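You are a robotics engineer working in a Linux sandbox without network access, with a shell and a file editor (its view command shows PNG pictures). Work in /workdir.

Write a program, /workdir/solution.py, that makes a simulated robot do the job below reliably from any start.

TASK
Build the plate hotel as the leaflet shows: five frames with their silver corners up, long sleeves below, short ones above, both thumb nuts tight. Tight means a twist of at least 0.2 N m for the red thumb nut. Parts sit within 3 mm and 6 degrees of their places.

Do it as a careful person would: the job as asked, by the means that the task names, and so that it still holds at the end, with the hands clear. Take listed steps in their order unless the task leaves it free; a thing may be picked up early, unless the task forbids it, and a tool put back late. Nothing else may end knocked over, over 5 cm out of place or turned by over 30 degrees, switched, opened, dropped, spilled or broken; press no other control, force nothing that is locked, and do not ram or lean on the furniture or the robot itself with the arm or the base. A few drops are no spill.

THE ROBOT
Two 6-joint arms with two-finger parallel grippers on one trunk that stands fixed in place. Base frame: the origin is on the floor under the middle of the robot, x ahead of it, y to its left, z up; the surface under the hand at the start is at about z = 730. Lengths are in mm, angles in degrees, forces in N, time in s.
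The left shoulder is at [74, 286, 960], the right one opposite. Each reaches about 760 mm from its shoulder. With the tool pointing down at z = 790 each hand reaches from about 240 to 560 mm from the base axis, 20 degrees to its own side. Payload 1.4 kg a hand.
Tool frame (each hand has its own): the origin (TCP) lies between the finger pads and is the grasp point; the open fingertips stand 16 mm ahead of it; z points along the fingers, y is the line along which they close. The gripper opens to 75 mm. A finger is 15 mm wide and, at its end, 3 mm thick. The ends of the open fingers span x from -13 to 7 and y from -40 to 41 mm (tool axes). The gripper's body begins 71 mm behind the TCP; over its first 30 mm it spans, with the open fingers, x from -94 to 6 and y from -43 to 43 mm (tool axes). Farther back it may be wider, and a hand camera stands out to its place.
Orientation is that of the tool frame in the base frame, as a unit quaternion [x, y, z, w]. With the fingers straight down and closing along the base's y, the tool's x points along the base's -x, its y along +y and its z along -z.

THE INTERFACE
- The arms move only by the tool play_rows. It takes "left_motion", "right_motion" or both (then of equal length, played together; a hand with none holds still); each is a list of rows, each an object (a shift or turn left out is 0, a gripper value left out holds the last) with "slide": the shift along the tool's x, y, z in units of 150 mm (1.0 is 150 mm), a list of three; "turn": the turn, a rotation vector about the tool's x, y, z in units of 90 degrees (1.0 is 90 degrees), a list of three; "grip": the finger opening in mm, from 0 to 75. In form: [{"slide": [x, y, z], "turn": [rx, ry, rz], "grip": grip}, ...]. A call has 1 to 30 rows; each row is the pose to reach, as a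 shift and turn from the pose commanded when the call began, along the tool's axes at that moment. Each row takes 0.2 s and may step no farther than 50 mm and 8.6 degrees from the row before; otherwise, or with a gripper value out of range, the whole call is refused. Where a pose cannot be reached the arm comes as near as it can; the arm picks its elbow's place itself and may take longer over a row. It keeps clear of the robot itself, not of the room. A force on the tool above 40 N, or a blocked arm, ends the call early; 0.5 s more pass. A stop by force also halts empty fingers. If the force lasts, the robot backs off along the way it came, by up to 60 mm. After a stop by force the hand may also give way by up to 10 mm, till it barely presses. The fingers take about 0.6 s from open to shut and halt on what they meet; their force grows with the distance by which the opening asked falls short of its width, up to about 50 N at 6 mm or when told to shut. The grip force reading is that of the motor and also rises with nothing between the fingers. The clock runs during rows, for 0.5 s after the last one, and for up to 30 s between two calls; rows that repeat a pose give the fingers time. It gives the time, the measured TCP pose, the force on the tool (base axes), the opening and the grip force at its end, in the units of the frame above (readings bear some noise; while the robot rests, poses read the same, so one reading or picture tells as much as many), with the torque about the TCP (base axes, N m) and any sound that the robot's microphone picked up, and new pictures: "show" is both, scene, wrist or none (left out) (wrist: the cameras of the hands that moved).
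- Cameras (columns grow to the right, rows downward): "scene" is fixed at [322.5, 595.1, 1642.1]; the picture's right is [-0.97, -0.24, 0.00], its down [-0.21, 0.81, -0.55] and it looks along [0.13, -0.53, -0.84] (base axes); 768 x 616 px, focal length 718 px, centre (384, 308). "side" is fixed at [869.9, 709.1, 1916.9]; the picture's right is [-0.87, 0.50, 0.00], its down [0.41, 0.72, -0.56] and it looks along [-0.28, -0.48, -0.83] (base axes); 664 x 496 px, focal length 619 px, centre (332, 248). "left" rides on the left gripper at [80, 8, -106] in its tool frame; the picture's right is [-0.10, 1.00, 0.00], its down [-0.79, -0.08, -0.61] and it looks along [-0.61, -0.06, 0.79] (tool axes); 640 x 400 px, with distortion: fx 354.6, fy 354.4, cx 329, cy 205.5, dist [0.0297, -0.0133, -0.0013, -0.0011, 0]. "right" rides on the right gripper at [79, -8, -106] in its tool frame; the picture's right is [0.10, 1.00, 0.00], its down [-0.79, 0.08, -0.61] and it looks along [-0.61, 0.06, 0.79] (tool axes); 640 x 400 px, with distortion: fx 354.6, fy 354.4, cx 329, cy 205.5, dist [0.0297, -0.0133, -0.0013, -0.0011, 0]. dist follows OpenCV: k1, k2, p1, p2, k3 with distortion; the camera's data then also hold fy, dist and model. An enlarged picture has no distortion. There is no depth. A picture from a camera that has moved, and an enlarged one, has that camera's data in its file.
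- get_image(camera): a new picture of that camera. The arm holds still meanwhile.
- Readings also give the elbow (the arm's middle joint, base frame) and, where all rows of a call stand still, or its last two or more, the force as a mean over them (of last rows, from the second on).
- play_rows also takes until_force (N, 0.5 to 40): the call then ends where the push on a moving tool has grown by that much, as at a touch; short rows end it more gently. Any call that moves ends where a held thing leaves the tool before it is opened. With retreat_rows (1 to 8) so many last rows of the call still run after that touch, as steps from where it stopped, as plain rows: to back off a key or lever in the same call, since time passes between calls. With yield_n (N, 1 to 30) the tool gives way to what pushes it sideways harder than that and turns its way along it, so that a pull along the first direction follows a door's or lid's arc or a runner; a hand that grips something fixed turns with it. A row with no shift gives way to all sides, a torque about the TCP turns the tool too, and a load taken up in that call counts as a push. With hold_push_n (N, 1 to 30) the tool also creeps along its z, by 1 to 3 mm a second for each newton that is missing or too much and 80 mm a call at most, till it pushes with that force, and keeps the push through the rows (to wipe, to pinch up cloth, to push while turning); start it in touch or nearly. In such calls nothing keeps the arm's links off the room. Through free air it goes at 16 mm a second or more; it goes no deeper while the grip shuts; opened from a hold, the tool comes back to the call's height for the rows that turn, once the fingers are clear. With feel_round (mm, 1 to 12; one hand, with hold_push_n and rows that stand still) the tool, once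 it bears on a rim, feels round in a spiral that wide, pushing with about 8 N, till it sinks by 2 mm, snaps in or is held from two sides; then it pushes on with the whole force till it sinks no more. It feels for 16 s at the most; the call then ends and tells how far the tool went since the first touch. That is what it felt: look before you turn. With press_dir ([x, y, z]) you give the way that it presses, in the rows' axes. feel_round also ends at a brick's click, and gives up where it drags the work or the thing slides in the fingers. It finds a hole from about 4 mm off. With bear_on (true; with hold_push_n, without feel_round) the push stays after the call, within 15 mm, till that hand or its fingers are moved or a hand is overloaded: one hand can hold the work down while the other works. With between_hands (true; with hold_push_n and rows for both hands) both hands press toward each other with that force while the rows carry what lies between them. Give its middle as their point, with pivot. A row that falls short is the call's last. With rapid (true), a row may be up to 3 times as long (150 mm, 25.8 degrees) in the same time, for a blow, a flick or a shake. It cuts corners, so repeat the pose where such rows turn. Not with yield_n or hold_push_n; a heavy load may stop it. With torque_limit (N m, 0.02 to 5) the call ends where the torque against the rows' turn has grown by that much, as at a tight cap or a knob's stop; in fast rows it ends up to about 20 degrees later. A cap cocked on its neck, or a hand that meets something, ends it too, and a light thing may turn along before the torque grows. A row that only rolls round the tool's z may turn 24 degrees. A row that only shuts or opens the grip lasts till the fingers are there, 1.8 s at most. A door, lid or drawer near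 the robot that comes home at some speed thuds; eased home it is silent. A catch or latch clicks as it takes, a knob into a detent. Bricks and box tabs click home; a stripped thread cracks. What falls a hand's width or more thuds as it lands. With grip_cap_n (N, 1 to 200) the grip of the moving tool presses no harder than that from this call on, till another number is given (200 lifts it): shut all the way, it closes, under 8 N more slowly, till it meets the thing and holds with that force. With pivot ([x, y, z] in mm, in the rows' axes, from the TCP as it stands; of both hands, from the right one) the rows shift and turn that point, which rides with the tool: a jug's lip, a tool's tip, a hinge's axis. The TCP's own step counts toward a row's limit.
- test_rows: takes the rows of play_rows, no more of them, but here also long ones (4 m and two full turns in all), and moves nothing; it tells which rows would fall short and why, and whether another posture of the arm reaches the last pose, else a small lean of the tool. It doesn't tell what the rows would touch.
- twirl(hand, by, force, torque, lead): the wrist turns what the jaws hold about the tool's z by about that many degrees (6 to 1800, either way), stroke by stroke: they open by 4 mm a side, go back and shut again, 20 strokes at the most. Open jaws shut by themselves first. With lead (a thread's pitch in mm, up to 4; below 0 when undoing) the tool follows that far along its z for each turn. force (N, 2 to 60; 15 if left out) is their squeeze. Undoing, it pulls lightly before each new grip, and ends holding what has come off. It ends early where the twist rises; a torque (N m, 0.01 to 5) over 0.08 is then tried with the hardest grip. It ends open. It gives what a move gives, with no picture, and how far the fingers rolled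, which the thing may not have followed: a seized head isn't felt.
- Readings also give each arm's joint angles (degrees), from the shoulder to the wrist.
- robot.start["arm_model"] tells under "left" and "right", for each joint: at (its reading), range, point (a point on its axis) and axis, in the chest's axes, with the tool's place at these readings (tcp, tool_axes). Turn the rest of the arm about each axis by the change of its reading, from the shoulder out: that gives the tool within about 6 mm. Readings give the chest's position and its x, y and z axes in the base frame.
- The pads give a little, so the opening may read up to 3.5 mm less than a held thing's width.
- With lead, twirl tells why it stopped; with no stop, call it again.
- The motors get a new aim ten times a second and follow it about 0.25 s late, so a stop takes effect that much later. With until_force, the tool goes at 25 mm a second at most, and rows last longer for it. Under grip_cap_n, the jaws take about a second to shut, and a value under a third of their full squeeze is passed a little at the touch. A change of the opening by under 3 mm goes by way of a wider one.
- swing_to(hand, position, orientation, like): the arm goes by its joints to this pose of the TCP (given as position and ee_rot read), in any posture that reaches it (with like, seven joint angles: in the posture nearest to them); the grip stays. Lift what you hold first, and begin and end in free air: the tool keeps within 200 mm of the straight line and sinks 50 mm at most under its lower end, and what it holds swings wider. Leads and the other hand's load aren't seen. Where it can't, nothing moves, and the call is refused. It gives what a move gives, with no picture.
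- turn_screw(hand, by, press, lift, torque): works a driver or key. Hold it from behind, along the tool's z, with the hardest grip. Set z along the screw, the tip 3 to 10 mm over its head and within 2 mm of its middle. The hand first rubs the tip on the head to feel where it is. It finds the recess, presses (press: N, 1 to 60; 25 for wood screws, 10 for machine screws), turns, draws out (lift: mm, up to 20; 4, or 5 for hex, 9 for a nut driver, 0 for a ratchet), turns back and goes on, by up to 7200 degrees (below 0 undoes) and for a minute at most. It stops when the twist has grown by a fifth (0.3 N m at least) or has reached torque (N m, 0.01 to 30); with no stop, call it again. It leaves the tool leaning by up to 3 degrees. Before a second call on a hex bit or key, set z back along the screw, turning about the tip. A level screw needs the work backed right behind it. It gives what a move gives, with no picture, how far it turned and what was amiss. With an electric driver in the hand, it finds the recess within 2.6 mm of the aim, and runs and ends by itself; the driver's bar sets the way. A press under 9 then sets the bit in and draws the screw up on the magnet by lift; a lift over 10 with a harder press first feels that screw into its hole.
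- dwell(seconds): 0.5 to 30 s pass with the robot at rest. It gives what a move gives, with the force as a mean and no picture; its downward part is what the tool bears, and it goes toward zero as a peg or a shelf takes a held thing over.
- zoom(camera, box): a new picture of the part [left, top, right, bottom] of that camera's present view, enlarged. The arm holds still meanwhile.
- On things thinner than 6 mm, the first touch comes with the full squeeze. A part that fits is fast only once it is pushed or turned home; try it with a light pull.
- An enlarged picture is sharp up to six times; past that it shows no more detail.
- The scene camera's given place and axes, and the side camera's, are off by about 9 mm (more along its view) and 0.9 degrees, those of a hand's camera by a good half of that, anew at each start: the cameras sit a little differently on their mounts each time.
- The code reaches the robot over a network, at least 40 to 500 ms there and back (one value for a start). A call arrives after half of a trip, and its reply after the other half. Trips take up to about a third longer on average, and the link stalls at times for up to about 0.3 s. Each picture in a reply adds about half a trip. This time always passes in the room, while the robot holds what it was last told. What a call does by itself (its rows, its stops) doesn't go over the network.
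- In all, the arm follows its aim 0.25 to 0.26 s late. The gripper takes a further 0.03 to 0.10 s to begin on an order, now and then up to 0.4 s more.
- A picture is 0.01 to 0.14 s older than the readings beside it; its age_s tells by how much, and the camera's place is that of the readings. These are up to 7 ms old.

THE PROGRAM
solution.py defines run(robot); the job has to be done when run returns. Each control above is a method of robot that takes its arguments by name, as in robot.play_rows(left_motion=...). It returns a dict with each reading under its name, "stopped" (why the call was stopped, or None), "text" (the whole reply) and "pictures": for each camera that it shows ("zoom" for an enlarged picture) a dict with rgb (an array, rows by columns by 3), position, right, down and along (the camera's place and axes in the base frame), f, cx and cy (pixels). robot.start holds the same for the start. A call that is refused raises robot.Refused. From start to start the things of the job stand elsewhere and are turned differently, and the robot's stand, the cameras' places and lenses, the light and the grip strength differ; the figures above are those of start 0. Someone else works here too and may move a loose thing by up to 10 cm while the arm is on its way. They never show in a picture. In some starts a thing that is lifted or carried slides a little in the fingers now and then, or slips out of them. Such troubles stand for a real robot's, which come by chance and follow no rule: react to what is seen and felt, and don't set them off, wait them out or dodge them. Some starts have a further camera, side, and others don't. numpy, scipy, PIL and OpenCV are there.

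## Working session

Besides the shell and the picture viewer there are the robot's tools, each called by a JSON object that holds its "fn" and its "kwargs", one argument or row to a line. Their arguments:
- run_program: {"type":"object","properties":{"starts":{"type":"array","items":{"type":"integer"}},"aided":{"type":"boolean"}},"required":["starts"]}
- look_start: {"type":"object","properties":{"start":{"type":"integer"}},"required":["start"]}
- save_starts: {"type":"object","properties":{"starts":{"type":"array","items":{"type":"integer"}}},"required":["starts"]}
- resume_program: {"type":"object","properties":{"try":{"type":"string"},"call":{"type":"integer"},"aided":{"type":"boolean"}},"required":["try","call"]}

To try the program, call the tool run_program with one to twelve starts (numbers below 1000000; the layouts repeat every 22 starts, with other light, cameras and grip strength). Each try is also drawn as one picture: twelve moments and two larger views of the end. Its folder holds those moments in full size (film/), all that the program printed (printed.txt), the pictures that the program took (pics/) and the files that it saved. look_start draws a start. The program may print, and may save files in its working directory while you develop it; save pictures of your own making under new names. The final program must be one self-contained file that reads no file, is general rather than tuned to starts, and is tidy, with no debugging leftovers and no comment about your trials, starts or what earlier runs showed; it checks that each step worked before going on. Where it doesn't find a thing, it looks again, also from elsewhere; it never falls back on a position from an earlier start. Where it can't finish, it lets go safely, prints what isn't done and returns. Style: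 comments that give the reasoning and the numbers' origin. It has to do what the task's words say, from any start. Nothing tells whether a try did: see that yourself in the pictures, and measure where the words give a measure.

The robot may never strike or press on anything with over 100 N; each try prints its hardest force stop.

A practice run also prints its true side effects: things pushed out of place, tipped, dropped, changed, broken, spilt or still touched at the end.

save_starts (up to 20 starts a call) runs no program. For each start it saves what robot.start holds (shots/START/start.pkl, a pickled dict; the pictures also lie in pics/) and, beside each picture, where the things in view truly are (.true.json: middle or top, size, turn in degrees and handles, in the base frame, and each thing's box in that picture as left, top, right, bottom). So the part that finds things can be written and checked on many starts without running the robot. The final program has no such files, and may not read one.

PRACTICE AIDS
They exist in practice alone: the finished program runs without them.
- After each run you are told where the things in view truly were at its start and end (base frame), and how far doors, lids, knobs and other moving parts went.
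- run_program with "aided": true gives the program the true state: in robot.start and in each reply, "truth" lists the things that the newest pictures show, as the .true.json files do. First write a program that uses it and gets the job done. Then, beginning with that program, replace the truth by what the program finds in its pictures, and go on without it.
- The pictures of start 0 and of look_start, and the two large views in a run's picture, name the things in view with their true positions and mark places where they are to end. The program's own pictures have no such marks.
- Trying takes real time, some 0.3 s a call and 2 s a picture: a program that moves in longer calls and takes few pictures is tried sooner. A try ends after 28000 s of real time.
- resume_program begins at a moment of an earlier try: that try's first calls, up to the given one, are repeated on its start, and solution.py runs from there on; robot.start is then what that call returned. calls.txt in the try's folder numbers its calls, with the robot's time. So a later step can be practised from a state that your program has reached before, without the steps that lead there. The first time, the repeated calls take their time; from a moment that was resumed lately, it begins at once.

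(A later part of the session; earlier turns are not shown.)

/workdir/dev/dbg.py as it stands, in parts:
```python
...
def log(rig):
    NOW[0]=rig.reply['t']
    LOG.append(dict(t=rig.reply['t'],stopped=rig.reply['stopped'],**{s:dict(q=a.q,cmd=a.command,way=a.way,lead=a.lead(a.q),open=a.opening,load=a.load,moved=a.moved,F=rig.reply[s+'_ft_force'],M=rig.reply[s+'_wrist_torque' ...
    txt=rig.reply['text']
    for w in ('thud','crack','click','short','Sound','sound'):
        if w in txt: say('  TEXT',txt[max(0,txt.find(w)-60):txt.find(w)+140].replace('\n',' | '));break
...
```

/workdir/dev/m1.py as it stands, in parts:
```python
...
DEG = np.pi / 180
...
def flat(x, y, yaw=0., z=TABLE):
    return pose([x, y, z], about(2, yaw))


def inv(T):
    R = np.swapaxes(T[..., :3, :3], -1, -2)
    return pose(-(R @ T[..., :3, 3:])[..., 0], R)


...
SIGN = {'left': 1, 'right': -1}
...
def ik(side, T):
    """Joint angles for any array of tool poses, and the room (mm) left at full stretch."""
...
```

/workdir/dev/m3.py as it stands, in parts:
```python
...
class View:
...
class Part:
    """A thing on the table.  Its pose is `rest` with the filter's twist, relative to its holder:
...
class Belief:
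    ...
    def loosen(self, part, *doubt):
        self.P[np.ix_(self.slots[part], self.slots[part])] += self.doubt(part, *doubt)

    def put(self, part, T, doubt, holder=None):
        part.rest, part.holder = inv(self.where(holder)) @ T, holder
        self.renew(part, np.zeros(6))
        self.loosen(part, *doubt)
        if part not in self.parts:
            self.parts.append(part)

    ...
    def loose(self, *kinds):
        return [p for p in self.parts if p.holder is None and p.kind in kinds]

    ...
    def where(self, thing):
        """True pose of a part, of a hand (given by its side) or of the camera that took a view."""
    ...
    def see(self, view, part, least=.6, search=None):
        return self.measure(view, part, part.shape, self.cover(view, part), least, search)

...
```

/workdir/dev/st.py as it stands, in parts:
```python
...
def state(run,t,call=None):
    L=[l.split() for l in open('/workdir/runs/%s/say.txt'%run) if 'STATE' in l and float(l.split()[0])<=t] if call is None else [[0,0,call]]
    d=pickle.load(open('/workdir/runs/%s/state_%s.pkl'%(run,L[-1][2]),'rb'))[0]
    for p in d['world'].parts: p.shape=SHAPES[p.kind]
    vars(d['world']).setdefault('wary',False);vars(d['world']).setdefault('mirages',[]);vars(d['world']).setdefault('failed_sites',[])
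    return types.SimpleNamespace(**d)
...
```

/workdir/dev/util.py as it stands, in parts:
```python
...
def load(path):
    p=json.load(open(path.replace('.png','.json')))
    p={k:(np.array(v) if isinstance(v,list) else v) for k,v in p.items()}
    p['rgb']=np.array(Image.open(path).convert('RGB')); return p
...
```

View /tmp/m.png

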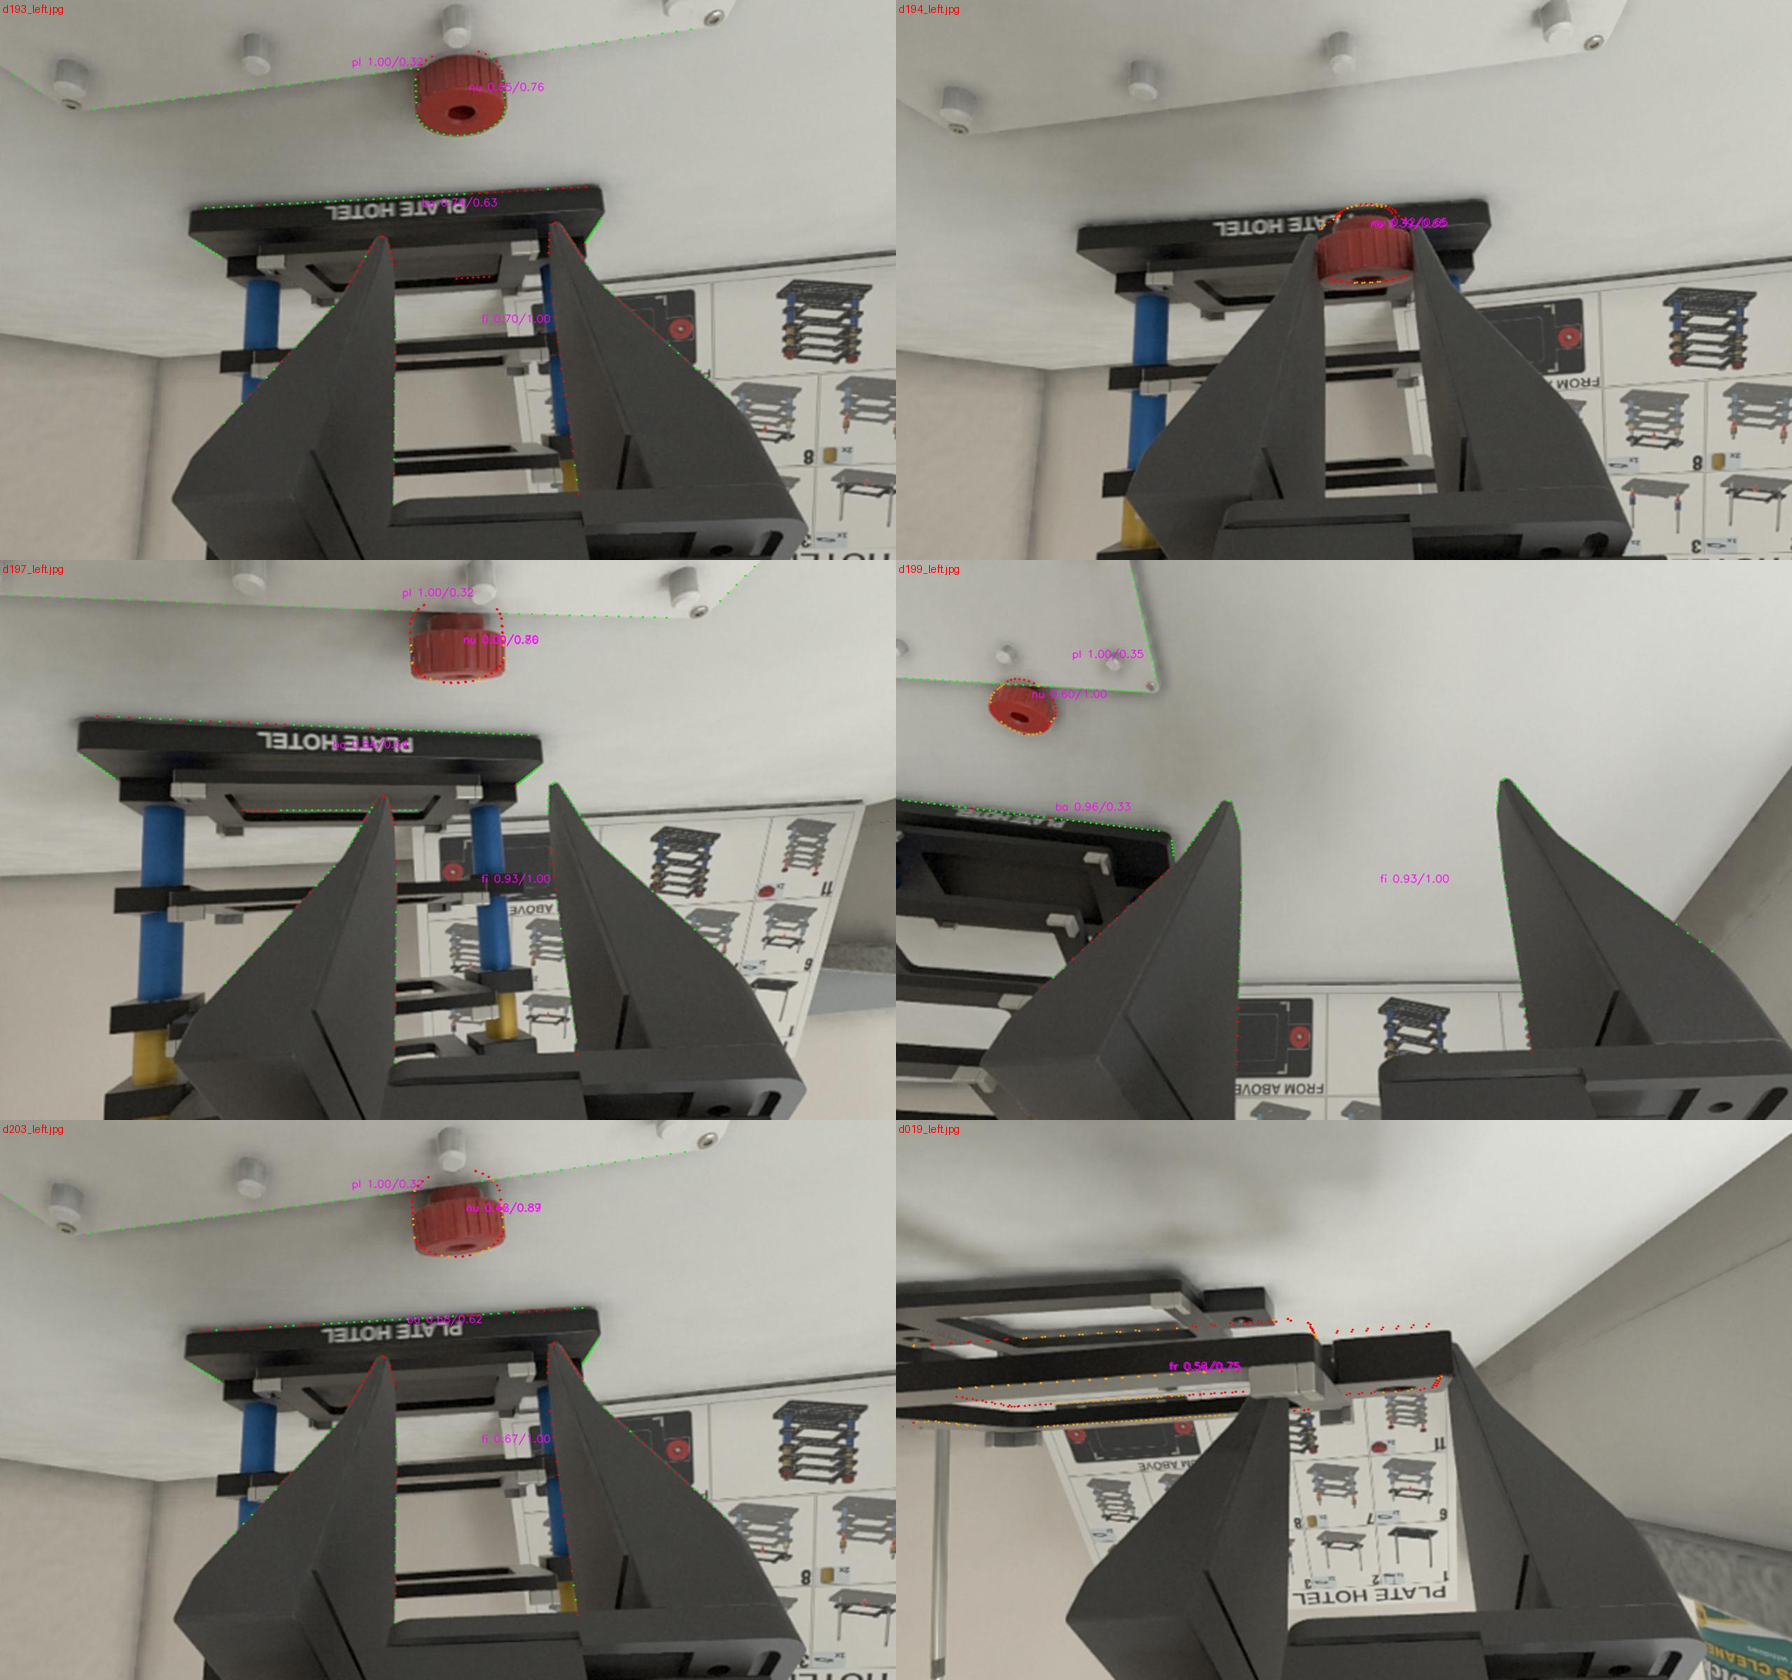

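```bash
cd /workdir/dev; sed -n 1,330p m3.py
```

```text
# ---------------------------------------------------------------- shapes

def corners(x0, x1, y0, y1, z0, z1):
    return np.array([(x, y, z) for x in (x0, x1) for y in (y0, y1) for z in (z0, z1)], float)


def prism(radius, z0, z1, x=0.):
    a = np.arange(12) * np.pi / 6
    return np.array([(x + radius * np.cos(b), radius * np.sin(b), z) for b in a for z in (z0, z1)])


def box_distance(X, box):
    return norm(np.maximum(np.maximum(box[..., 0] - X, X - box[..., 1]), 0))


def crossing(eye, X, boxes):
    """Where each ray from the eye through a point enters each box, as a share of the way; inf if it misses."""
    t = (boxes - eye[:, None]) / (X - eye + 1e-9)[:, None, :, None]
    enters, leaves = t.min(3).max(2), t.max(3).min(2)
    return np.where((enters < leaves) & (leaves > 0), enters, np.inf)


def contour(X, A, B, eye):
    """Which edge points, between faces of normals A and B, lie on the outline seen from the eye.

    Gives them with their tangents, turned so that the outside is to the same hand for all."""
    ray = X - eye
    a, b = (A * ray).sum(1), (B * ray).sum(1)
    along = np.cross(A, B) * np.sign(a)[:, None]
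    top = (A[:, 2] > .9) & (a < 0) | (B[:, 2] > .9) & (b < 0)
    return a * b < 0, along, top


def flanks(eye, x, radius, heights):
    """Outline of the side of an upright cylinder at (x, 0)."""
    spread = np.arccos(min(1., radius / np.hypot(eye[0] - x, eye[1])))
    sides = np.repeat([-1, 1], len(heights))
    a = np.arctan2(eye[1], eye[0] - x) + sides * spread
    X = np.c_[x + radius * np.cos(a), radius * np.sin(a), np.tile(heights, 2)]
    return X, -sides[:, None] * UP, sides != 0


class Slab:
    """A part made of boxes.  The `trim` boxes are of steel: they hide outline but have none."""

    def __init__(self, colour, boxes, trim, margin):
        self.colour, self.height = colour, boxes[0][5]
        self.boxes = np.sort(np.reshape(boxes + trim, (-1, 3, 2)), 2).astype(float)
        self.bounds = np.stack([self.boxes[..., 0].min(0), self.boxes[..., 1].max(0)], -1)
        self.hulls = [corners(*b) for b in boxes + trim]
        self.trim = np.arange(len(self.boxes)) >= len(boxes)
        edges = []
        for box in self.boxes[~self.trim]:
            for k in np.flatnonzero(np.ptp(box, axis=1) >= 15):
                i, j = (k + 1) % 3, (k + 2) % 3
                for t in np.linspace(box[k, 0] + margin, box[k, 1] - margin, int(np.ptp(box[k]) / 4)):
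                    for a, b in np.ndindex(2, 2):
                        e = np.zeros((3, 3))
                        e[0, [k, i, j]], e[1, i], e[2, j] = (t, box[i, a], box[j, b]), 2 * a - 1, 2 * b - 1
                        edges.append(e)
        self.edges = np.transpose(edges, (1, 0, 2))
        self.skin = self.edges[0][::7]
        self.marks = self.skin[::len(self.skin) // 8]

    def distance(self, X):
        return box_distance(X[..., None, :], self.boxes).min(-1)

    def outline(self, eye):
        seen, along, top = contour(*self.edges, eye)
        X, along, top = self.edges[0][seen], along[seen], top[seen]
        out = np.cross(along, X - eye)
        out /= norm(out)[:, None]
        beside, beyond, within = (np.isfinite(crossing(eye, X + k * out, self.boxes)) for k in (.3, 2, -1.5))
        free = ~(beside | beyond | within & self.trim).any(1)
        return X[free], along[free], top[free]


class Barrel:
    """A turned part that stands on its origin, as tiers of (radius, foot, top), the widest first."""

    def __init__(self, colour, *tiers):
        self.colour, self.tiers, (self.radius, _, self.height) = colour, tiers, tiers[0]
        self.hulls = [prism(*tier) for tier in tiers]
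        self.bounds = np.array([[-self.radius, self.radius]] * 2 + [[0, self.height]])
        self.boxes, self.skin = self.bounds[None] * [[.9], [.9], [1]], np.concatenate(self.hulls)[::3]
        self.marks = self.skin[::len(self.skin) // 8]

    def distance(self, X):
        return np.hypot(np.maximum(norm(X[..., :2]) - self.radius, 0), box_distance(X[..., 2:], self.bounds[2:]))

    def outline(self, eye):
        ring, pieces = about(2, np.arange(36) * 10 * DEG)[:, :, 0], []
        for tier in self.tiers:
            radius, foot, top = tier
            X = np.r_[ring * radius + foot * UP, ring * radius + top * UP]
            seen, *rim = contour(X, np.r_[ring, ring], np.repeat([-UP, UP], 36, 0), eye)
            sides = flanks(eye, 0, radius, np.arange(foot + 2, top - 1, 2.))
            piece = [np.r_[a[seen], b] for a, b in zip([X] + rim, sides)]
            for other in set(self.tiers) - {tier}:
                ray = piece[0] - eye
                nearest = -(ray[:, :2] @ eye[:2]) / (ray[:, :2] ** 2).sum(1)
                t = np.clip(nearest, *np.sort((np.array(other[1:])[:, None] - eye[2]) / ray[:, 2], 0))
                piece = [a[norm(eye[:2] + t[:, None] * ray[:, :2]) > other[0] + .3] for a in piece]
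            pieces.append(piece)
        return [np.concatenate(a) for a in zip(*pieces)]


class Rod:
    """The bare length of one of the base's rods."""

    def __init__(self, x, foot):
        self.x, self.heights = x, np.arange(ROD_TOP - 3, foot + 1, -1.)

    def outline(self, eye):
        return flanks(eye, self.x, ROD_RADIUS, self.heights)


class Fingers:
    """The fingers at an opening: their outline in the hand's own camera, in the tool frame."""
    colour = 'dark'
    # Straight stretches of one finger's outline, y counted from its pad.
    LINES = np.array([[(5.1, 3.3, 13), (5.1, 6.8, -6.3)], [(5.1, 8.9, -13.8), (5.4, 22.2, -46.2)],
                      [(-49.7, 2.1, -32.2), (-13, -.12, 9)], [(-4.3, -.2, 15.7), (1.4, .2, 17)],
                      [(4.2, 1.2, 17.3), (4.5, 1.7, 17.3)]])

    def __init__(self, opening):
        self.opening = opening

    def outline(self, eye):
        X = np.concatenate([np.linspace(a, b, n) for (a, b), n in zip(self.LINES, (10, 16, 16, 4, 2))])
        along = np.repeat(self.LINES[:, 1] - self.LINES[:, 0], (10, 16, 16, 4, 2), 0)
        X, along = X + [0, self.opening / 2, 0], along / norm(along)[:, None]
        return np.r_[X, X * [1, -1, 1]], np.r_[along, along * [-1, 1, -1]], np.ones(2 * len(X), bool)


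def hand_hulls(side, opening):
    """Convex pieces of a hand in its tool frame: fingers, body, wrist, camera stalk, camera."""
    levels = [corners(-9, 6, 0, 3, 17, 17), corners(-31, 6, 0, 7.7, -10, -10),
              corners(-68, 6, 1, 25, -52, -52), corners(-88, 6, 1, 25, -71, -71)]
    finger = [np.r_[a[::2], b[::2]] + [0, opening / 2, 0] for a, b in zip(levels, levels[1:])]
    y = 9 * SIGN[side]
    return finger + [h * [1, -1, 1] for h in finger] + [
        corners(-6, 6, -45, 45, -71, -55), corners(-94, 6, -45, 45, -101, -71), prism(36, -200, -101, -44),
        corners(-10, 85, y - 7, y + 7, -129, -115), corners(75, 108, y - 15, y + 15, -139, -105)]


# Sizes of the kit in mm, as measured in close pictures.  The rods and a frame's holes are SPAN
# to either side of the middle.  The white peg plate is fixed to the table and no part of the job.
SPAN, ROD_RADIUS, ROD_TOP = 84., 4., 214.
BOTH = (-1, 1)
SILVER_CORNERS = [b for s in BOTH for u in BOTH for b in ((54 * s, 68 * s, 44 * u, 47 * u, 12, 18),
                                                          (65 * s, 68 * s, 33 * u, 47 * u, 12, 18))]
SHAPES = {
    'base': Slab('dark', [(-102, 102, -52, 52, 0, 14)],
                 [(s * SPAN - 4, s * SPAN + 4, -4, 4, 14, ROD_TOP) for s in BOTH], 8),
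    'frame': Slab('dark', [b for s in BOTH for b in ((-68, 68, 31 * s, 47 * s, 6, 12), (52 * s, 68 * s, -47, 47, 6, 12),
                                                     (68 * s, 99 * s, -15.5, 15.5, 0, 12))], SILVER_CORNERS, 3.5),
    'plate': Slab('white', [(-99, 99, -44, 44, 5.8, 6)],
                  [(x - 3, x + 3, 23 * s, 29 * s, 6, 16) for x in (-81, -27, 27, 81) for s in BOTH], 8),
    'long': Barrel('blue', (9., 0., 40.)), 'short': Barrel('yellow', (9., 0., 24.)),
    'nut': Barrel('red', (13.6, 5., 16.), (8.25, 0., 5.))}
# The robot's own trunk, a table-like plate behind the work.
TRUNK = np.array([[-100., 175.], [-430., 430.], [810., 895.]])


# ---------------------------------------------------------------- pictures

# Mixes of red, green and blue in which a part of the named colour is darker than all around it.
MIXES = {'dark': (1 / 3, 1 / 3, 1 / 3), 'white': (-.6, -.6, -.6), 'blue': (1, 0, -.55), 'yellow': (-.32, -.32, 1),
         'red': (-.55, 1, 0), 'steel': np.eye(3)}


def sample(image, uv):
    """The image at any array of pixel places."""
    shape = uv.shape[:-1]
    rows = np.resize(uv.astype(np.float32), (int(np.prod(shape)) // 1024 + 1, 1024, 2))
    values = cv2.remap(image, rows, None, cv2.INTER_LINEAR, borderMode=cv2.BORDER_REPLICATE)
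    return values.reshape((-1,) + image.shape[2:])[:int(np.prod(shape))].reshape(shape + image.shape[2:])


class View:
    def __init__(self, camera, picture):
        self.camera, self.rgb, self.dist = camera, picture['rgb'], picture.get('dist')
        self.f = np.array([picture['f'], picture.get('fy', picture['f'])])
        self.c = np.array([picture['cx'], picture['cy']]) - .5
        self.size = np.array(self.rgb.shape[1::-1])
        axes = np.array([picture['right'], picture['down'], picture['along']]).T
        self.given = pose(picture['position'], Rotation.from_matrix(axes).as_matrix())
        self.mixes = {}

    def mix(self, colour):
        if colour not in self.mixes:
            self.mixes[colour] = cv2.GaussianBlur(np.float32(self.rgb) @ np.float32(MIXES[colour]), (0, 0), .7)
        return self.mixes[colour]

    def patches(self, colour):
        """Where the picture has a colour; its median counts as white."""
        if (colour,) not in self.mixes:
            rgb = self.mix('steel') + 10
            r, g, b = np.log(rgb / np.median(rgb[::4, ::4], (0, 1))).transpose(2, 0, 1)
            self.mixes[colour,] = np.uint8({'blue': (b - r > .35) & (b - g > .17), 'red': (r - g > .35) & (g - b < .3),
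                                            'yellow': (g - b > .27) & (r - g < .7 * (g - b)) & (r - g > .03)}[colour])
        return self.mixes[colour,]

    def bend(self, u):
        if self.dist is None:
            return u
        k1, k2, p1, p2, _ = self.dist
        x, y = u[..., 0], u[..., 1]
        r = np.minimum(x * x + y * y, 2)
        g = 1 + k1 * r + k2 * r * r
        return np.stack([x * g + 2 * p1 * x * y + p2 * (r + 2 * x * x),
                         y * g + p1 * (r + 2 * y * y) + 2 * p2 * x * y], -1)

    def px(self, X):
        """Pixels of points in the camera's frame."""
        return self.bend(X[..., :2] / np.maximum(X[..., 2:], 5)) * self.f + self.c

    def ray(self, uv):
        u = (np.asarray(uv, float) - self.c) / self.f
        return np.append(2 * u - self.bend(u), 1)

    def inside(self, uv, border=4):
        return ((uv > border) & (uv < self.size - border)).all(-1)

    def grain(self, T):
        """How many pixels an edge of a part at T is unsure by: half a pixel of blur, 0.08 mm of shape."""
        return .5 + .08 * self.f[0] / norm(T[:3, 3])

    def depths(self, hulls):
        """Rough depth picture of convex pieces given in the camera's frame, each grown by two pixels."""
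        depth = np.full(self.rgb.shape[:2], np.inf, np.float32)
        for hull in sorted((h for h in hulls if h[:, 2].max() > 20), key=lambda h: -h[:, 2].mean()):
            # What reaches behind the camera is cut off just before it.
            a, b = hull[hull[:, 2] > 20, None], hull[hull[:, 2] <= 20]
            hull = np.r_[a[:, 0], (a + (b - a) * (a[..., 2:] - 20) / (a - b)[..., 2:]).reshape(-1, 3)]
            outline = cv2.convexHull(np.clip(self.px(hull), -3e4, 3e4).round().astype(np.int32))
            cv2.fillConvexPoly(depth, outline, float(hull[:, 2].min()))
        return cv2.erode(depth, np.ones((5, 5), np.uint8))


class Trace:
    """The visible outline of a shape at pose T in the camera's frame, and how it moves with T."""

    def __init__(self, view, shape, T, hidden):
        X, along, top = shape.outline(inv(T)[:3, 3])
        Y = apply(T, X)
        uv = view.px(Y)
        keep = view.inside(uv) & (Y[:, 2] > 20)
        keep[keep] = ~hidden(Y[keep])
        self.share, self.X, self.uv, self.top = keep.sum() / max(1, len(keep)), X[keep], uv[keep], top[keep]
        d = view.px(apply(T, self.X + .2 * along[keep])) - self.uv
        self.normal = d[:, ::-1] * [1, -1] / (norm(d)[:, None] + 1e-9)
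        steps = np.diag([.1] * 3 + [1e-3] * 3)
        self.flow = np.stack([(view.px(apply(T @ twist(e), self.X)) - self.uv) / e.sum() for e in steps], -1)
        self.J = np.einsum('nk,nkj->nj', self.normal, self.flow)


def rough_fit(view, shape, trace, S):
    """Grid search along the three ways in which the outline is least sure; S is the pose's covariance."""
    L = np.linalg.cholesky(S)
    pick = np.linspace(0, len(trace.X) - 1, min(len(trace.X), 90)).astype(int)
    flow = trace.flow[pick] @ L
    power, modes = np.linalg.eigh(np.einsum('nki,nkj->ij', flow, flow) / len(pick))
    sigma, modes = np.sqrt(power[-3:]), modes[:, -3:]
    if sigma[-1] < 1.5:
        return np.zeros(6), 4.
    step = max(2., sigma[-1] / 6)
    axes = [np.arange(-n, n + 1) * step / s for s, n in zip(sigma, 3.2 * sigma // step)]
    grid = np.stack(np.meshgrid(*axes), -1).reshape(-1, 3)
    grid = grid[norm(grid) < 3.3]
    image = view.mix(shape.colour)
    image = np.log(image + 30) if shape.colour == 'dark' else image / 60
    slope = np.dstack(np.gradient(cv2.GaussianBlur(image, (0, 0), .8 * step))[::-1]) * step
    found = sample(slope, trace.uv[pick] + np.einsum('nkj,gj->gnk', flow @ modes, grid))
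    score = np.clip((found * trace.normal[pick]).sum(-1), -.1, .2).mean(1) - .001 * norm(grid) ** 2
    return L @ modes @ grid[score.argmax()], 2.5 * step


def edge_offsets(view, shape, trace, reach, shaded):
    """How far outward of each outline point the picture's edge lies, and its strength."""
    s = np.arange(-reach - 1, reach + 1.01, .5)
    level = sample(view.mix(shape.colour), trace.uv[:, None] + s[:, None] * trace.normal[:, None])
    merit = slope = level[:, 2:] - level[:, :-2]
    if shape.colour == 'dark':
        # Where a part meets the table its shadow smears the edge outward; the relative slope is truer.
        slope = np.where(shaded[:, None], slope * 80 / (10 + level[:, 1:-1]), slope)
        merit = slope / (30 + level[:, :-2])
    i = (merit * np.exp(-.5 * (s[1:-1] / (reach + 1)) ** 2))[:, 1:-1].argmax(1) + 1
    row = np.arange(len(i))
    for _ in range(2):
        i = np.clip(i + (slope[row, i + 1] > slope[row, i]) - (slope[row, i - 1] > slope[row, i]), 1, len(s) - 4)
    a, b, c = slope[row, i - 1], slope[row, i], slope[row, i + 1]
    return s[1:-1][i] + .5 * np.clip(.5 * (a - c) / np.minimum(a - 2 * b + c, -1e-3), -1, 1), b


class Fit:
    """A shape fitted to a picture's edges, from pose T with covariance S.

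    It holds the pose found, the information H and pull g that the edges alone give about it,
    the share of the outline that is in sight, how much of that met an edge (sharp), and that with allowances (good)."""

    def __init__(self, view, shape, T, S, hidden, resting):
        trace = Trace(view, shape, T, hidden)
        self.sharp, self.good, self.share = 0., 0., trace.share
        if len(trace.X) < 12:
            return
        jump, reach = rough_fit(view, shape, trace, S)
        self.T, bloom, grain = T @ twist(jump), 0., view.grain(T)
        # The last unknown is by how many pixels blur and glare shift all edges outward.
        prior = np.diag([0.] * 6 + [1 / .3 ** 2])
        prior[:6, :6] = np.linalg.inv(S)
        for reach in np.geomspace(reach, 2.5 * grain + 1, 5):
            trace = Trace(view, shape, self.T, hidden)
            if len(trace.X) < 12:
                return
            shaded = ~trace.top & resting
            offset, strength = edge_offsets(view, shape, trace, reach, shaded)
            J, step = np.c_[trace.J, np.ones(len(offset))], np.zeros(7)
            trust = (strength > 4) * np.where(shaded, .15, 1) / grain ** 2
            away = np.r_[untwist(inv(T) @ self.T), bloom]
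            for width in (.4, .25, .18):
                miss = offset - bloom - J @ step
                w = trust / (1 + (miss / (reach * width)) ** 2)
                H = J.T @ (w[:, None] * J)
                step = np.linalg.solve(H + prior, J.T @ (w * (offset - bloom)) - prior @ away)
            miss = offset - bloom - J @ step
            self.T, bloom = self.T @ twist(step[:6]), bloom + step[6]
```

```bash
cd /workdir/dev; sed -n 330,570p m3.py; cat st.py
```

```text
            self.T, bloom = self.T @ twist(step[:6]), bloom + step[6]
        # Neighbouring edge points err alike, so four count as one.
        self.H = (H[:6, :6] - np.outer(H[6, :6], H[6, :6]) / (H[6, 6] + prior[6, 6])) / 4
        self.g = J[:, :6].T @ (w * miss) / 4
        met = (strength > 4) & (abs(miss) < 1.6 * grain)
        self.met, self.trace = met, trace  # DEV
        if met.sum() >= 12:
            # Before black, a part may show no sharp edge.  A black one is then given the benefit of the doubt,
            # a coloured one if its colour ends about there.
            image = view.patches(shape.colour) if isinstance(shape, Barrel) else view.mix(shape.colour)
            inner, outer = (sample(image, trace.uv + k * (1.5 + 2 * grain) * trace.normal) for k in BOTH)
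            mute = inner > outer if isinstance(shape, Barrel) else (shape.colour == 'dark') & (
                np.maximum(inner, outer) < .65 * np.median(inner[met]) + .35 * np.median(outer[met]))
            self.sharp, self.good = met.mean(), met.sum() / (len(met) - .75 * (mute & ~met).sum())


class RodFit:
    """The like for a rod.  Steel may be lighter or darker than what lies behind it, so the rod is
    found as the straight line along which short pieces show two sharp edges, its width apart."""

    def __init__(self, view, shape, T, S, hidden, resting):
        trace = Trace(view, shape, T, hidden)
        self.good, self.share, self.T = 0., trace.share, T
        if len(trace.X) < 12:
            return
        side = np.sign(trace.normal @ trace.normal[0])
        J, z = trace.J * side[:, None], trace.X[:, 2]
        reach = 3.5 * np.sqrt(np.einsum('ni,ij,nj->n', J, S, J).max()) + 2
        s = np.arange(-reach, reach, .25)
        level = sample(view.mix('steel'), trace.uv[:, None] + s[:, None] * (trace.normal * side[:, None])[:, None])
        slope, piece = np.gradient(level, .25, axis=1), (ROD_TOP - 3 - z) // 8
        pieces = [[(piece == k) & (side == u) for u in BOTH] for k in np.unique(piece)]
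        pieces = [p for p in pieces if min(map(np.sum, p)) >= 4]
        if not pieces:
            return
        edges = np.sqrt([[norm(slope[m].mean(0)) for m in p] for p in pieces])
        rows = np.array([J[a | b].mean(0) for a, b in pieces])
        # The line may slant only as far as the rod's lean is in doubt.
        slant = 3 * np.sqrt((rows[-1] - rows[0]) @ S @ (rows[-1] - rows[0])) + .01
        t = np.array([z[a | b].mean() for a, b in pieces])
        t = (t - t.mean()) / max(np.ptp(t), 1)
        lines = s[:, None, None] + np.linspace(-slant, slant, 21)[:, None] * t
        met = np.array([[np.interp(lines[..., k], s, e, 0, 0) for e in pair] for k, pair in enumerate(edges)])
        score = np.minimum(met, 5).mean((0, 1)) + .2 * met.mean((0, 1)) - .4 * (s[:, None] / reach) ** 2
        i, j = np.unravel_index(score.argmax(), score.shape)
        rival = score[abs(s - s[i]) > 3 * view.grain(T) + 1].max(initial=0)
        self.good = (met[..., i, j].min(1) > 1.5).mean() * (score[i, j] > 1.12 * rival)
        w = 1 / view.grain(T) ** 2 * min(1, 4 / len(rows))
        self.H, self.g = w * rows.T @ rows, w * rows.T @ lines[i, j]
        trace.uv = trace.uv + np.interp(-z, -np.array([z[a | b].mean() for a, b in pieces]), lines[i, j])[:, None] * trace.normal * side[:, None]; self.trace, self.met, self.rod = trace, np.ones(len(z), bool), (score[i, j], rival, lines[i, j])  # DEV


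# ---------------------------------------------------------------- what is where

class Part:
    """A thing on the table.  Its pose is `rest` with the filter's twist, relative to its holder:
    a hand's side, the base that it is stacked on, or None for the room.  `finder` is where it was first seen from."""

    def __init__(self, kind, finder=np.zeros(3)):
        self.kind, self.shape, self.votes, self.finder = kind, SHAPES.get(kind), 1, finder
        self.rest, self.holder = np.eye(4), None


def adjoint(T):
    """Turns a twist in the frame T into one in the outer frame."""
    R = T[:3, :3]
    return np.block([[R, np.cross(T[:3, 3], R.T).T], [0 * R, R]])


# No fit is trusted beyond FLOOR.  STRAY is what the arm model misses at a joint, SAG how far a link bends per N m.
FLOOR = np.array([.12] * 3 + [.06 * DEG] * 3)
STRAY = np.array([.08, .08, .1, .12, .12, .12]) * DEG
SAG = np.array([0, 0, .5]) * DEG


class Belief:
    """One Kalman filter over the errors of arms and cameras and the poses of all parts."""

    def __init__(self, arms):
        self.arms, self.parts, self.slots = arms, [], {}
        self.x, self.P = np.zeros(0), np.zeros((0, 0))
        self.mounts, self.faded = {}, {}
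        # The cameras' errors are those that the robot's description names.
        for camera in ('scene', 'side'):
            self.renew(camera, [7, 7, 15] + [.7 * DEG] * 3)
        for side in SIGN:
            self.renew(side, [3.5, 3.5, 7] + [.5 * DEG] * 3)
            self.renew((side, 'zero'), [1.5 * DEG] * 6)
            self.renew((side, 'sag'), [.15 * DEG, .25 * DEG, .4 * DEG])
            self.renew((side, 'lash'), [.04 * DEG] * 6)
            self.renew((side, 'stray'), STRAY)

    def renew(self, key, sigma):
        """Start a block of the state afresh, at zero with these standard deviations."""
        if key not in self.slots:
            self.slots[key] = np.arange(len(sigma)) + len(self.x)
            self.x, self.P = np.pad(self.x, (0, len(sigma))), np.pad(self.P, (0, len(sigma)))
        i = self.slots[key]
        self.x[i], self.P[i], self.P[:, i] = 0, 0, 0
        self.P[i, i] = np.square(sigma)

    def doubt(self, part, across, up=0., yaw=0., tilt=0.):
        """Covariance in the part's own axes of a pose that is unsure by so many mm and degrees."""
        R = np.kron(np.eye(2), self.where(part)[:3, :3])
        return R.T @ np.diag(np.square([across, across, up, tilt * DEG, tilt * DEG, yaw * DEG])) @ R

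    def loosen(self, part, *doubt):
        self.P[np.ix_(self.slots[part], self.slots[part])] += self.doubt(part, *doubt)

    def put(self, part, T, doubt, holder=None):
        part.rest, part.holder = inv(self.where(holder)) @ T, holder
        self.renew(part, np.zeros(6))
        self.loosen(part, *doubt)
        if part not in self.parts:
            self.parts.append(part)

    def forget(self, part):
        self.parts = [p for p in self.parts if p is not part]

    def loose(self, *kinds):
        return [p for p in self.parts if p.holder is None and p.kind in kinds]

    def fade(self, side):
        """Let what the arm model misses fade as the posture changes."""
        q, i = self.arms[side].q, self.slots[side, 'stray']
        keep = np.exp(-norm(q - self.faded.get(side, q)) / (30 * DEG))
        self.faded[side] = q
        self.x[i] *= keep
        self.P[i] *= keep
        self.P[:, i] *= keep
        self.P[i, i] += (1 - keep ** 2) * STRAY ** 2

    def slack(self, side, q):
        """True joint angles less the read ones, apart from the play."""
        zero, sag, stray = (self.x[self.slots[side, k]] for k in ('zero', 'sag', 'stray'))
        return zero + stray + np.r_[0, SAG + sag, 0, 0] * self.arms[side].torques(q)

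    def joints(self, side):
        arm = self.arms[side]
        return arm.q + self.slack(side, arm.q) + (self.x[self.slots[side, 'lash']] - LASH) * arm.play

    def where(self, thing):
        """True pose of a part, of a hand (given by its side) or of the camera that took a view."""
        if thing is None:
            return np.eye(4)
        if thing in SIGN:
            return fk(thing, self.joints(thing))
        if isinstance(thing, View):
            given = self.where(thing.camera) @ self.mounts[thing.camera] if thing.camera in SIGN else thing.given
            return given @ twist(self.x[self.slots[thing.camera]])
        own = twist(self.x[self.slots[thing]]) if thing in self.slots else np.eye(4)
        return self.where(thing.holder) @ thing.rest @ own

    def sway(self, thing):
        """How that pose moves with the state, as twists in the room."""
        J = np.zeros((6, len(self.x)))
        if thing in SIGN:
            arm = self.arms[thing]
            places, axes = chain(thing, self.joints(thing))[1:]
            screws = np.c_[np.cross(places, axes), axes].T
            J[:, self.slots[thing, 'zero']] = J[:, self.slots[thing, 'stray']] = screws
            J[:, self.slots[thing, 'lash']] = screws * arm.play
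            J[:, self.slots[thing, 'sag']] = (screws * arm.torques(arm.q))[:, 1:4]
        elif isinstance(thing, View):
            J = self.sway(thing.camera if thing.camera in SIGN else None)
            J[:, self.slots[thing.camera]] = adjoint(self.where(thing))
        elif thing is not None:
            J = self.sway(thing.holder)
            if thing in self.slots:
                J[:, self.slots[thing]] = adjoint(self.where(thing))
        return J

    def relation(self, view, part):
        """A part's pose in a view's camera, and how it moves with the state."""
        T = self.where(part)
        return inv(self.where(view)) @ T, adjoint(inv(T)) @ (self.sway(part) - self.sway(view))

    def depths(self, view, parts):
        """Depth picture of these parts and of the robot."""
        hulls = [apply(T, h) for p in parts for T in [self.where(p)] for h in p.shape.hulls]
        hulls.append(corners(*TRUNK.ravel()))
        for side, arm in self.arms.items():
            T, joints, axes = chain(side, self.joints(side))
            hulls += [apply(T, h) for h in hand_hulls(side, arm.opening)[:8 if side == view.camera else None]]
            if side != view.camera:
                joints[5] -= 70 * axes[4]
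                hulls += [np.concatenate([p + corners(*[-36, 36] * 3) for p in joints[i:i + 2]]) for i in range(1, 5)]
        back = inv(self.where(view))
        return view.depths([apply(back, h) for h in hulls])

    def cover(self, view, but):
        """Gives a test of which points in the camera's frame are hidden by the robot or by other parts."""
        depth, eye = self.depths(view, []), self.where(view)
        others = [(inv(self.where(p)) @ eye, p.shape.boxes + [[-.7, .7], [-.7, .7], [0, 0]]) for p in self.parts if p is not but]

        def hidden(Y):
            out = depth[tuple(view.px(Y).round().astype(int).T[::-1])] < Y[:, 2]
            for T, boxes in others:
                out |= crossing(T[:3, 3], apply(T, Y), boxes).min(1) < 1 - 2 / Y[:, 2]
            return out
        return hidden

    def measure(self, view, part, shape, hidden, least, search=None):
        """Fit a shape at a part's pose; a good fit updates the state.  Gives the fit.

        `search` is the pose's covariance to search with, where that isn't the filter's."""
        for side in {view.camera, part.holder} & set(SIGN):
            self.fade(side)
        T, J = self.relation(view, part)
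        floor = (FLOOR * (6 if part.kind == 'plate' else 1)) ** 2
        S = (J @ self.P @ J.T if search is None else search) + np.diag(floor)
        fit = (RodFit if isinstance(shape, Rod) else Fit)(view, shape, T, S, hidden, part.holder not in SIGN)
        if fit.good < least and part.holder in SIGN:
            # The search may have caught on a like part behind the held one.
            fit = Fit(view, shape, T, S / 9, hidden, False)
        fit.taken = fit.good >= least
        FITS.append((part, fit))  # DEV
        if fit.taken:
            damp = np.linalg.inv(np.eye(6) + fit.H * floor)
            H, g, prior = damp @ fit.H, damp @ fit.g, self.x
            for _ in range(2):
                T, J = self.relation(view, part)
                gain = self.P @ J.T @ np.linalg.inv(np.eye(6) + H @ J @ self.P @ J.T)
                self.x = prior + gain @ (g - H @ (untwist(inv(fit.T) @ T) - J @ (self.x - prior)))
            self.P = self.P - gain @ (H @ J @ self.P)
            self.P = (self.P + self.P.T) / 2
        return fit

    def see(self, view, part, least=.6, search=None):
        return self.measure(view, part, part.shape, self.cover(view, part), least, search)

    def see_rod(self, view, base, end, foot):
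        """Measure the rod at one end of the base, as far as it stands bare above `foot`."""
        return self.measure(view, base, Rod(end * SPAN, foot), self.cover(view, base), .5)

    def see_fingers(self, view):
        """The fingers' shape is known, so their outline tells where the camera sits on the hand."""
        fingers = Part('fingers')
        fingers.holder = view.camera
        return self.measure(view, fingers, Fingers(self.arms[view.camera].opening), lambda Y: Y[:, 2] < 0, .6)
"""load a saved state: from st import *; job=state(run,t)"""
from env import *
import types,re
g=build('m1','m2','m3','m5','m6','m4','m7','dbg');globals().update(g)
m=types.ModuleType('sol');m.__dict__.update(g);sys.modules['sol']=m
def state(run,t,call=None):
    L=[l.split() for l in open('/workdir/runs/%s/say.txt'%run) if 'STATE' in l and float(l.split()[0])<=t] if call is None else [[0,0,call]]
    d=pickle.load(open('/workdir/runs/%s/state_%s.pkl'%(run,L[-1][2]),'rb'))[0]
    for p in d['world'].parts: p.shape=SHAPES[p.kind]
    vars(d['world']).setdefault('wary',False);vars(d['world']).setdefault('mirages',[]);vars(d['world']).setdefault('failed_sites',[])
    return types.SimpleNamespace(**d)
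def logat(run,t): return min(pickle.load(open('/workdir/runs/%s/log.pkl'%run,'rb')),key=lambda e:abs(e['t']-t))
def near(run,t,side):
    j=state(run,t);w=j.world;a=logat(run,t)[side];w.arms[side].q=a['q'];q=w.joints(side);c=balls(side,q[None],a['open'])
    print('pad',apply(fk(side,q),PAD),'tilt',np.arccos(-fk(side,q)[2,2])/DEG,'room',w.room_gaps(c).ravel(),'lowest',(c[0,:,2]-c[0,:,3]).min())
    for p in w.parts:
        s,T=w.solid(p);d=s.distance(apply(inv(T),c[0,:,:3]))-c[0,:,3]
        if d.min()<25: print('  ',p.kind,T[:3,3],round(d.min(),1),'ball',d.argmin(),c[0,d.argmin()])
    return j
```

```bash
cd /workdir/dev; cat env.py; ls; tail -5 ../runs/032_start190/calls.txt | cut -c1-200; grep -n "get_image" ../runs/032_start190/calls.txt | awk 'NR>=175 && NR<=200' | cut -c1-120; cat ../runs/032_start190/pics/008_left.json | head -c 600
```

```text
import sys,pickle,json,glob,time
sys.path.insert(0,'/workdir/dev')
def build(*mods):
    g={}
    for m in mods: exec(compile(open('/workdir/dev/%s.py'%m).read(),m+'.py','exec'),g)
    return g
def start(n): return pickle.load(open('/workdir/shots/%d/start.pkl'%n,'rb'))
a1.py
a10.py
a11.py
a12.py
a2.py
a3.py
a4.py
a5.py
a6.py
a7.py
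a8.py
a9.py
b1.py
b2.py
b3.py
b4.py
b5.py
b6.py
b7.py
c1.py
c10.py
c11.py
c2.py
c3.py
c4.py
c5.py
c6.py
c7.py
c8.py
c9.py
cal20.pkl
cal26.pkl
cal4.pkl
cm.py
dbg.py
dry.py
e1.py
e10.py
e2.py
e3.py
e4.py
e5.py
e6.py
e7.py
e8.py
e9.py
ed.py
env.py
f1.py
f2.py
finger.pkl
fr.py
he.pkl
hook_100.py
hook_103.py
hook_104.py
hook_107.py
hook_108.py
hook_114.py
hook_118.py
hook_136.py
hook_158.py
hook_29.py
hook_32.py
hook_52.py
hook_54.py
hook_92.py
k1.py
kin.py
lay.py
lib0.py
m1.png
m1.py
m2.png
m2.py
m2x.py
m3.png
m3.py
m4.png
m4.py
m5.py
m5a.py
m6.py
m7.py
mont.py
old2_m4.py
old_m3.py
old_m4.py
reach.py
resume.txt
rt.py
say.txt
st.py
t1.py
t2.py
t3.py
util.py
vis0.py
x0.py
x1.py
x2.py
x3.py
865 1645.8 s get_image
866 1647.2 s swing_to
867 1648.3 s play_rows
868 1649.3 s swing_to
869 1654.1 s play_rows
843:843 1616.7 s get_image
844:844 1617.3 s get_image
845:845 1618.0 s get_image
847:847 1621.2 s get_image
848:848 1621.8 s get_image
849:849 1622.4 s get_image
851:851 1626.0 s get_image
852:852 1626.6 s get_image
853:853 1627.1 s get_image
855:855 1630.9 s get_image
856:856 1631.4 s get_image
857:857 1632.0 s get_image
859:859 1636.2 s get_image
860:860 1636.8 s get_image
865:865 1645.8 s get_image
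{"position": [311.6, 247.2, 995.3], "right": [-0.0106, 0.999, -0.0421], "down": [0.7052, 0.0373, 0.7081], "along": [0.709, -0.0222, -0.7049], "f": 354.6, "cx": 329.0, "cy": 205.5, "fy": 354.4, "dist": [0.0297, -0.0133, -0.0013, -0.0011, 0], "model": "radial", "age_s": 0.033}
```

```bash
cd /workdir/dev; cat >> st.py <<'EOF'
def picture(run,t,camera):
    """first picture of that camera taken after t"""
    d='/workdir/runs/%s/'%run
    for l in open(d+'calls.txt'):
        a=l.split()
        if len(a)>3 and a[0].isdigit() and float(a[1])>t+.01 and os.path.exists(d+'pics/%03d_%s.png'%(int(a[0]),camera)):
            f=d+'pics/%03d_%s'%(int(a[0]),camera);p=json.load(open(f+'.json'));p['rgb']=cv2.imread(f+'.png')[...,::-1].copy();return p
def replay(run,t,camera,name=None):
    j=state(run,t);w=j.world;L=[e for e in pickle.load(open('/workdir/runs/%s/log.pkl'%run,'rb')) if e['t']<=t+.06][-1]
    for s,a in w.arms.items(): a.q,a.opening,a.load=L[s]['q'],L[s]['open'],L[s]['load'];a.play=L[s]['way']*1.;a.passed=a.q
    v=View(camera,picture(run,t,name or camera))
    if camera in SIGN: w.arms[camera].q=ik(camera,v.given@inv(w.mounts[camera]))[0]
    return j,w,v
EOF
cat > g1.py <<'EOF'
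from st import *
run='032_start190'
for t in (1478.5,1499.8,1510.1,1521.8,1528.5,1559.4,1594.8):
  for name,dbt in (('none',(3,.3,3,.3)),('t6',(3,2,3,6)),('t12',(3,2,3,12)),('t12b',(4,3,3,12))):
    j,w,v=replay(run,t,'left')
    nuts=w.loose('nut')
    if not nuts:
        p=Part('nut');w.put(p,flat(455,67.7),(1,1,1,1))
    else: p=nuts[0]
    for q in w.loose('plate','base'): w.see(v,q)
    w.loosen(p,*dbt);f=w.see(v,p,.72);T=w.where(p)
    print(t,name,'%.2f %.2f'%(f.good,f.sharp),T[:3,3],T[:3,2],'tilt %.1f'%(np.arccos(T[2,2])/DEG));FITS.clear()
EOF
OMP_NUM_THREADS=1 python3 g1.py
```

```text
1478.5 none 0.00 0.00 [453.97  67.81 729.46] [ 0.01 -0.02  1.  ] tilt 1.2
1478.5 t6 0.00 0.00 [453.97  67.81 729.46] [ 0.01 -0.02  1.  ] tilt 1.2
1478.5 t12 0.00 0.00 [453.97  67.81 729.46] [ 0.01 -0.02  1.  ] tilt 1.2
1478.5 t12b 0.00 0.00 [453.97  67.81 729.46] [ 0.01 -0.02  1.  ] tilt 1.2
1499.8 none 0.00 0.00 [455.   67.7 730. ] [0. 0. 1.] tilt 0.0
1499.8 t6 0.00 0.00 [455.   67.7 730. ] [0. 0. 1.] tilt 0.0
1499.8 t12 0.00 0.00 [455.   67.7 730. ] [0. 0. 1.] tilt 0.0
1499.8 t12b 0.00 0.00 [455.   67.7 730. ] [0. 0. 1.] tilt 0.0
1510.1 none 0.00 0.00 [455.   67.7 730. ] [0. 0. 1.] tilt 0.0
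1510.1 t6 0.00 0.00 [455.   67.7 730. ] [0. 0. 1.] tilt 0.0
1510.1 t12 0.00 0.00 [455.   67.7 730. ] [0. 0. 1.] tilt 0.0
1510.1 t12b 0.00 0.00 [455.   67.7 730. ] [0. 0. 1.] tilt 0.0
1521.8 none 0.00 0.00 [455.45  67.17 729.98] [0. 0. 1.] tilt 0.1
1521.8 t6 0.00 0.00 [455.45  67.17 729.98] [0. 0. 1.] tilt 0.1
1521.8 t12 0.00 0.00 [455.45  67.17 729.98] [0. 0. 1.] tilt 0.1
1521.8 t12b 0.00 0.00 [455.45  67.17 729.98] [0. 0. 1.] tilt 0.1
1528.5 none 0.00 0.00 [455.   67.7 730. ] [0. 0. 1.] tilt 0.0
1528.5 t6 0.00 0.00 [455.   67.7 730. ] [0. 0. 1.] tilt 0.0
1528.5 t12 0.00 0.00 [455.   67.7 730. ] [0. 0. 1.] tilt 0.0
1528.5 t12b 0.00 0.00 [455.   67.7 730. ] [0. 0. 1.] tilt 0.0
1559.4 none 0.00 0.00 [455.   67.7 730. ] [0. 0. 1.] tilt 0.0
1559.4 t6 0.00 0.00 [455.   67.7 730. ] [0. 0. 1.] tilt 0.0
1559.4 t12 0.00 0.00 [455.   67.7 730. ] [0. 0. 1.] tilt 0.0
1559.4 t12b 0.00 0.00 [455.   67.7 730. ] [0. 0. 1.] tilt 0.0
1594.8 none 0.44 0.35 [455.   67.7 730. ] [0. 0. 1.] tilt 0.0
1594.8 t6 0.68 0.56 [455.   67.7 730. ] [0. 0. 1.] tilt 0.0
1594.8 t12 0.85 0.59 [452.71  67.82 732.36] [0.35 0.03 0.94] tilt 20.6
1594.8 t12b 0.81 0.57 [451.03  67.93 733.36] [0.35 0.03 0.94] tilt 20.6
```

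```bash
cd /workdir/dev; sed -i 's/float(a\[1\])>t+.01/float(a[1])>t-.15/' st.py; grep -E " (147[0-9]|148[0-9])\.[0-9] s" ../runs/032_start190/calls.txt; OMP_NUM_THREADS=1 python3 g1.py
```

```text
738 1470.7 s swing_to
739 1474.2 s play_rows
740 1475.2 s swing_to
741 1478.5 s play_rows
742 1478.7 s get_image
743 1481.1 s play_rows
744 1482.8 s play_rows
745 1484.0 s play_rows
746 1485.2 s play_rows
747 1486.9 s play_rows
748 1488.9 s play_rows
749 1489.1 s get_image
1478.5 none 0.00 0.00 [453.97  67.81 729.46] [ 0.01 -0.02  1.  ] tilt 1.2
1478.5 t6 0.00 0.00 [453.97  67.81 729.46] [ 0.01 -0.02  1.  ] tilt 1.2
1478.5 t12 0.00 0.00 [453.97  67.81 729.46] [ 0.01 -0.02  1.  ] tilt 1.2
1478.5 t12b 0.00 0.00 [453.97  67.81 729.46] [ 0.01 -0.02  1.  ] tilt 1.2
1499.8 none 0.00 0.00 [455.   67.7 730. ] [0. 0. 1.] tilt 0.0
1499.8 t6 0.00 0.00 [455.   67.7 730. ] [0. 0. 1.] tilt 0.0
1499.8 t12 0.00 0.00 [455.   67.7 730. ] [0. 0. 1.] tilt 0.0
1499.8 t12b 0.00 0.00 [455.   67.7 730. ] [0. 0. 1.] tilt 0.0
1510.1 none 0.00 0.00 [455.   67.7 730. ] [0. 0. 1.] tilt 0.0
1510.1 t6 0.00 0.00 [455.   67.7 730. ] [0. 0. 1.] tilt 0.0
1510.1 t12 0.00 0.00 [455.   67.7 730. ] [0. 0. 1.] tilt 0.0
1510.1 t12b 0.00 0.00 [455.   67.7 730. ] [0. 0. 1.] tilt 0.0
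1521.8 none 0.00 0.00 [455.45  67.17 729.98] [0. 0. 1.] tilt 0.1
1521.8 t6 0.00 0.00 [455.45  67.17 729.98] [0. 0. 1.] tilt 0.1
1521.8 t12 0.00 0.00 [455.45  67.17 729.98] [0. 0. 1.] tilt 0.1
1521.8 t12b 0.00 0.00 [455.45  67.17 729.98] [0. 0. 1.] tilt 0.1
1528.5 none 0.00 0.00 [455.   67.7 730. ] [0. 0. 1.] tilt 0.0
1528.5 t6 0.00 0.00 [455.   67.7 730. ] [0. 0. 1.] tilt 0.0
1528.5 t12 0.00 0.00 [455.   67.7 730. ] [0. 0. 1.] tilt 0.0
1528.5 t12b 0.00 0.00 [455.   67.7 730. ] [0. 0. 1.] tilt 0.0
1559.4 none 0.00 0.00 [455.   67.7 730. ] [0. 0. 1.] tilt 0.0
1559.4 t6 0.00 0.00 [455.   67.7 730. ] [0. 0. 1.] tilt 0.0
1559.4 t12 0.00 0.00 [455.   67.7 730. ] [0. 0. 1.] tilt 0.0
1559.4 t12b 0.00 0.00 [455.   67.7 730. ] [0. 0. 1.] tilt 0.0
1594.8 none 0.62 0.45 [455.   67.7 730. ] [0. 0. 1.] tilt 0.0
1594.8 t6 0.90 0.70 [453.25  67.89 730.02] [0.18 0.06 0.98] tilt 11.2
1594.8 t12 0.87 0.63 [452.94  67.24 729.91] [0.31 0.05 0.95] tilt 18.3
1594.8 t12b 0.87 0.63 [452.68  67.38 730.27] [0.31 0.05 0.95] tilt 18.3
```

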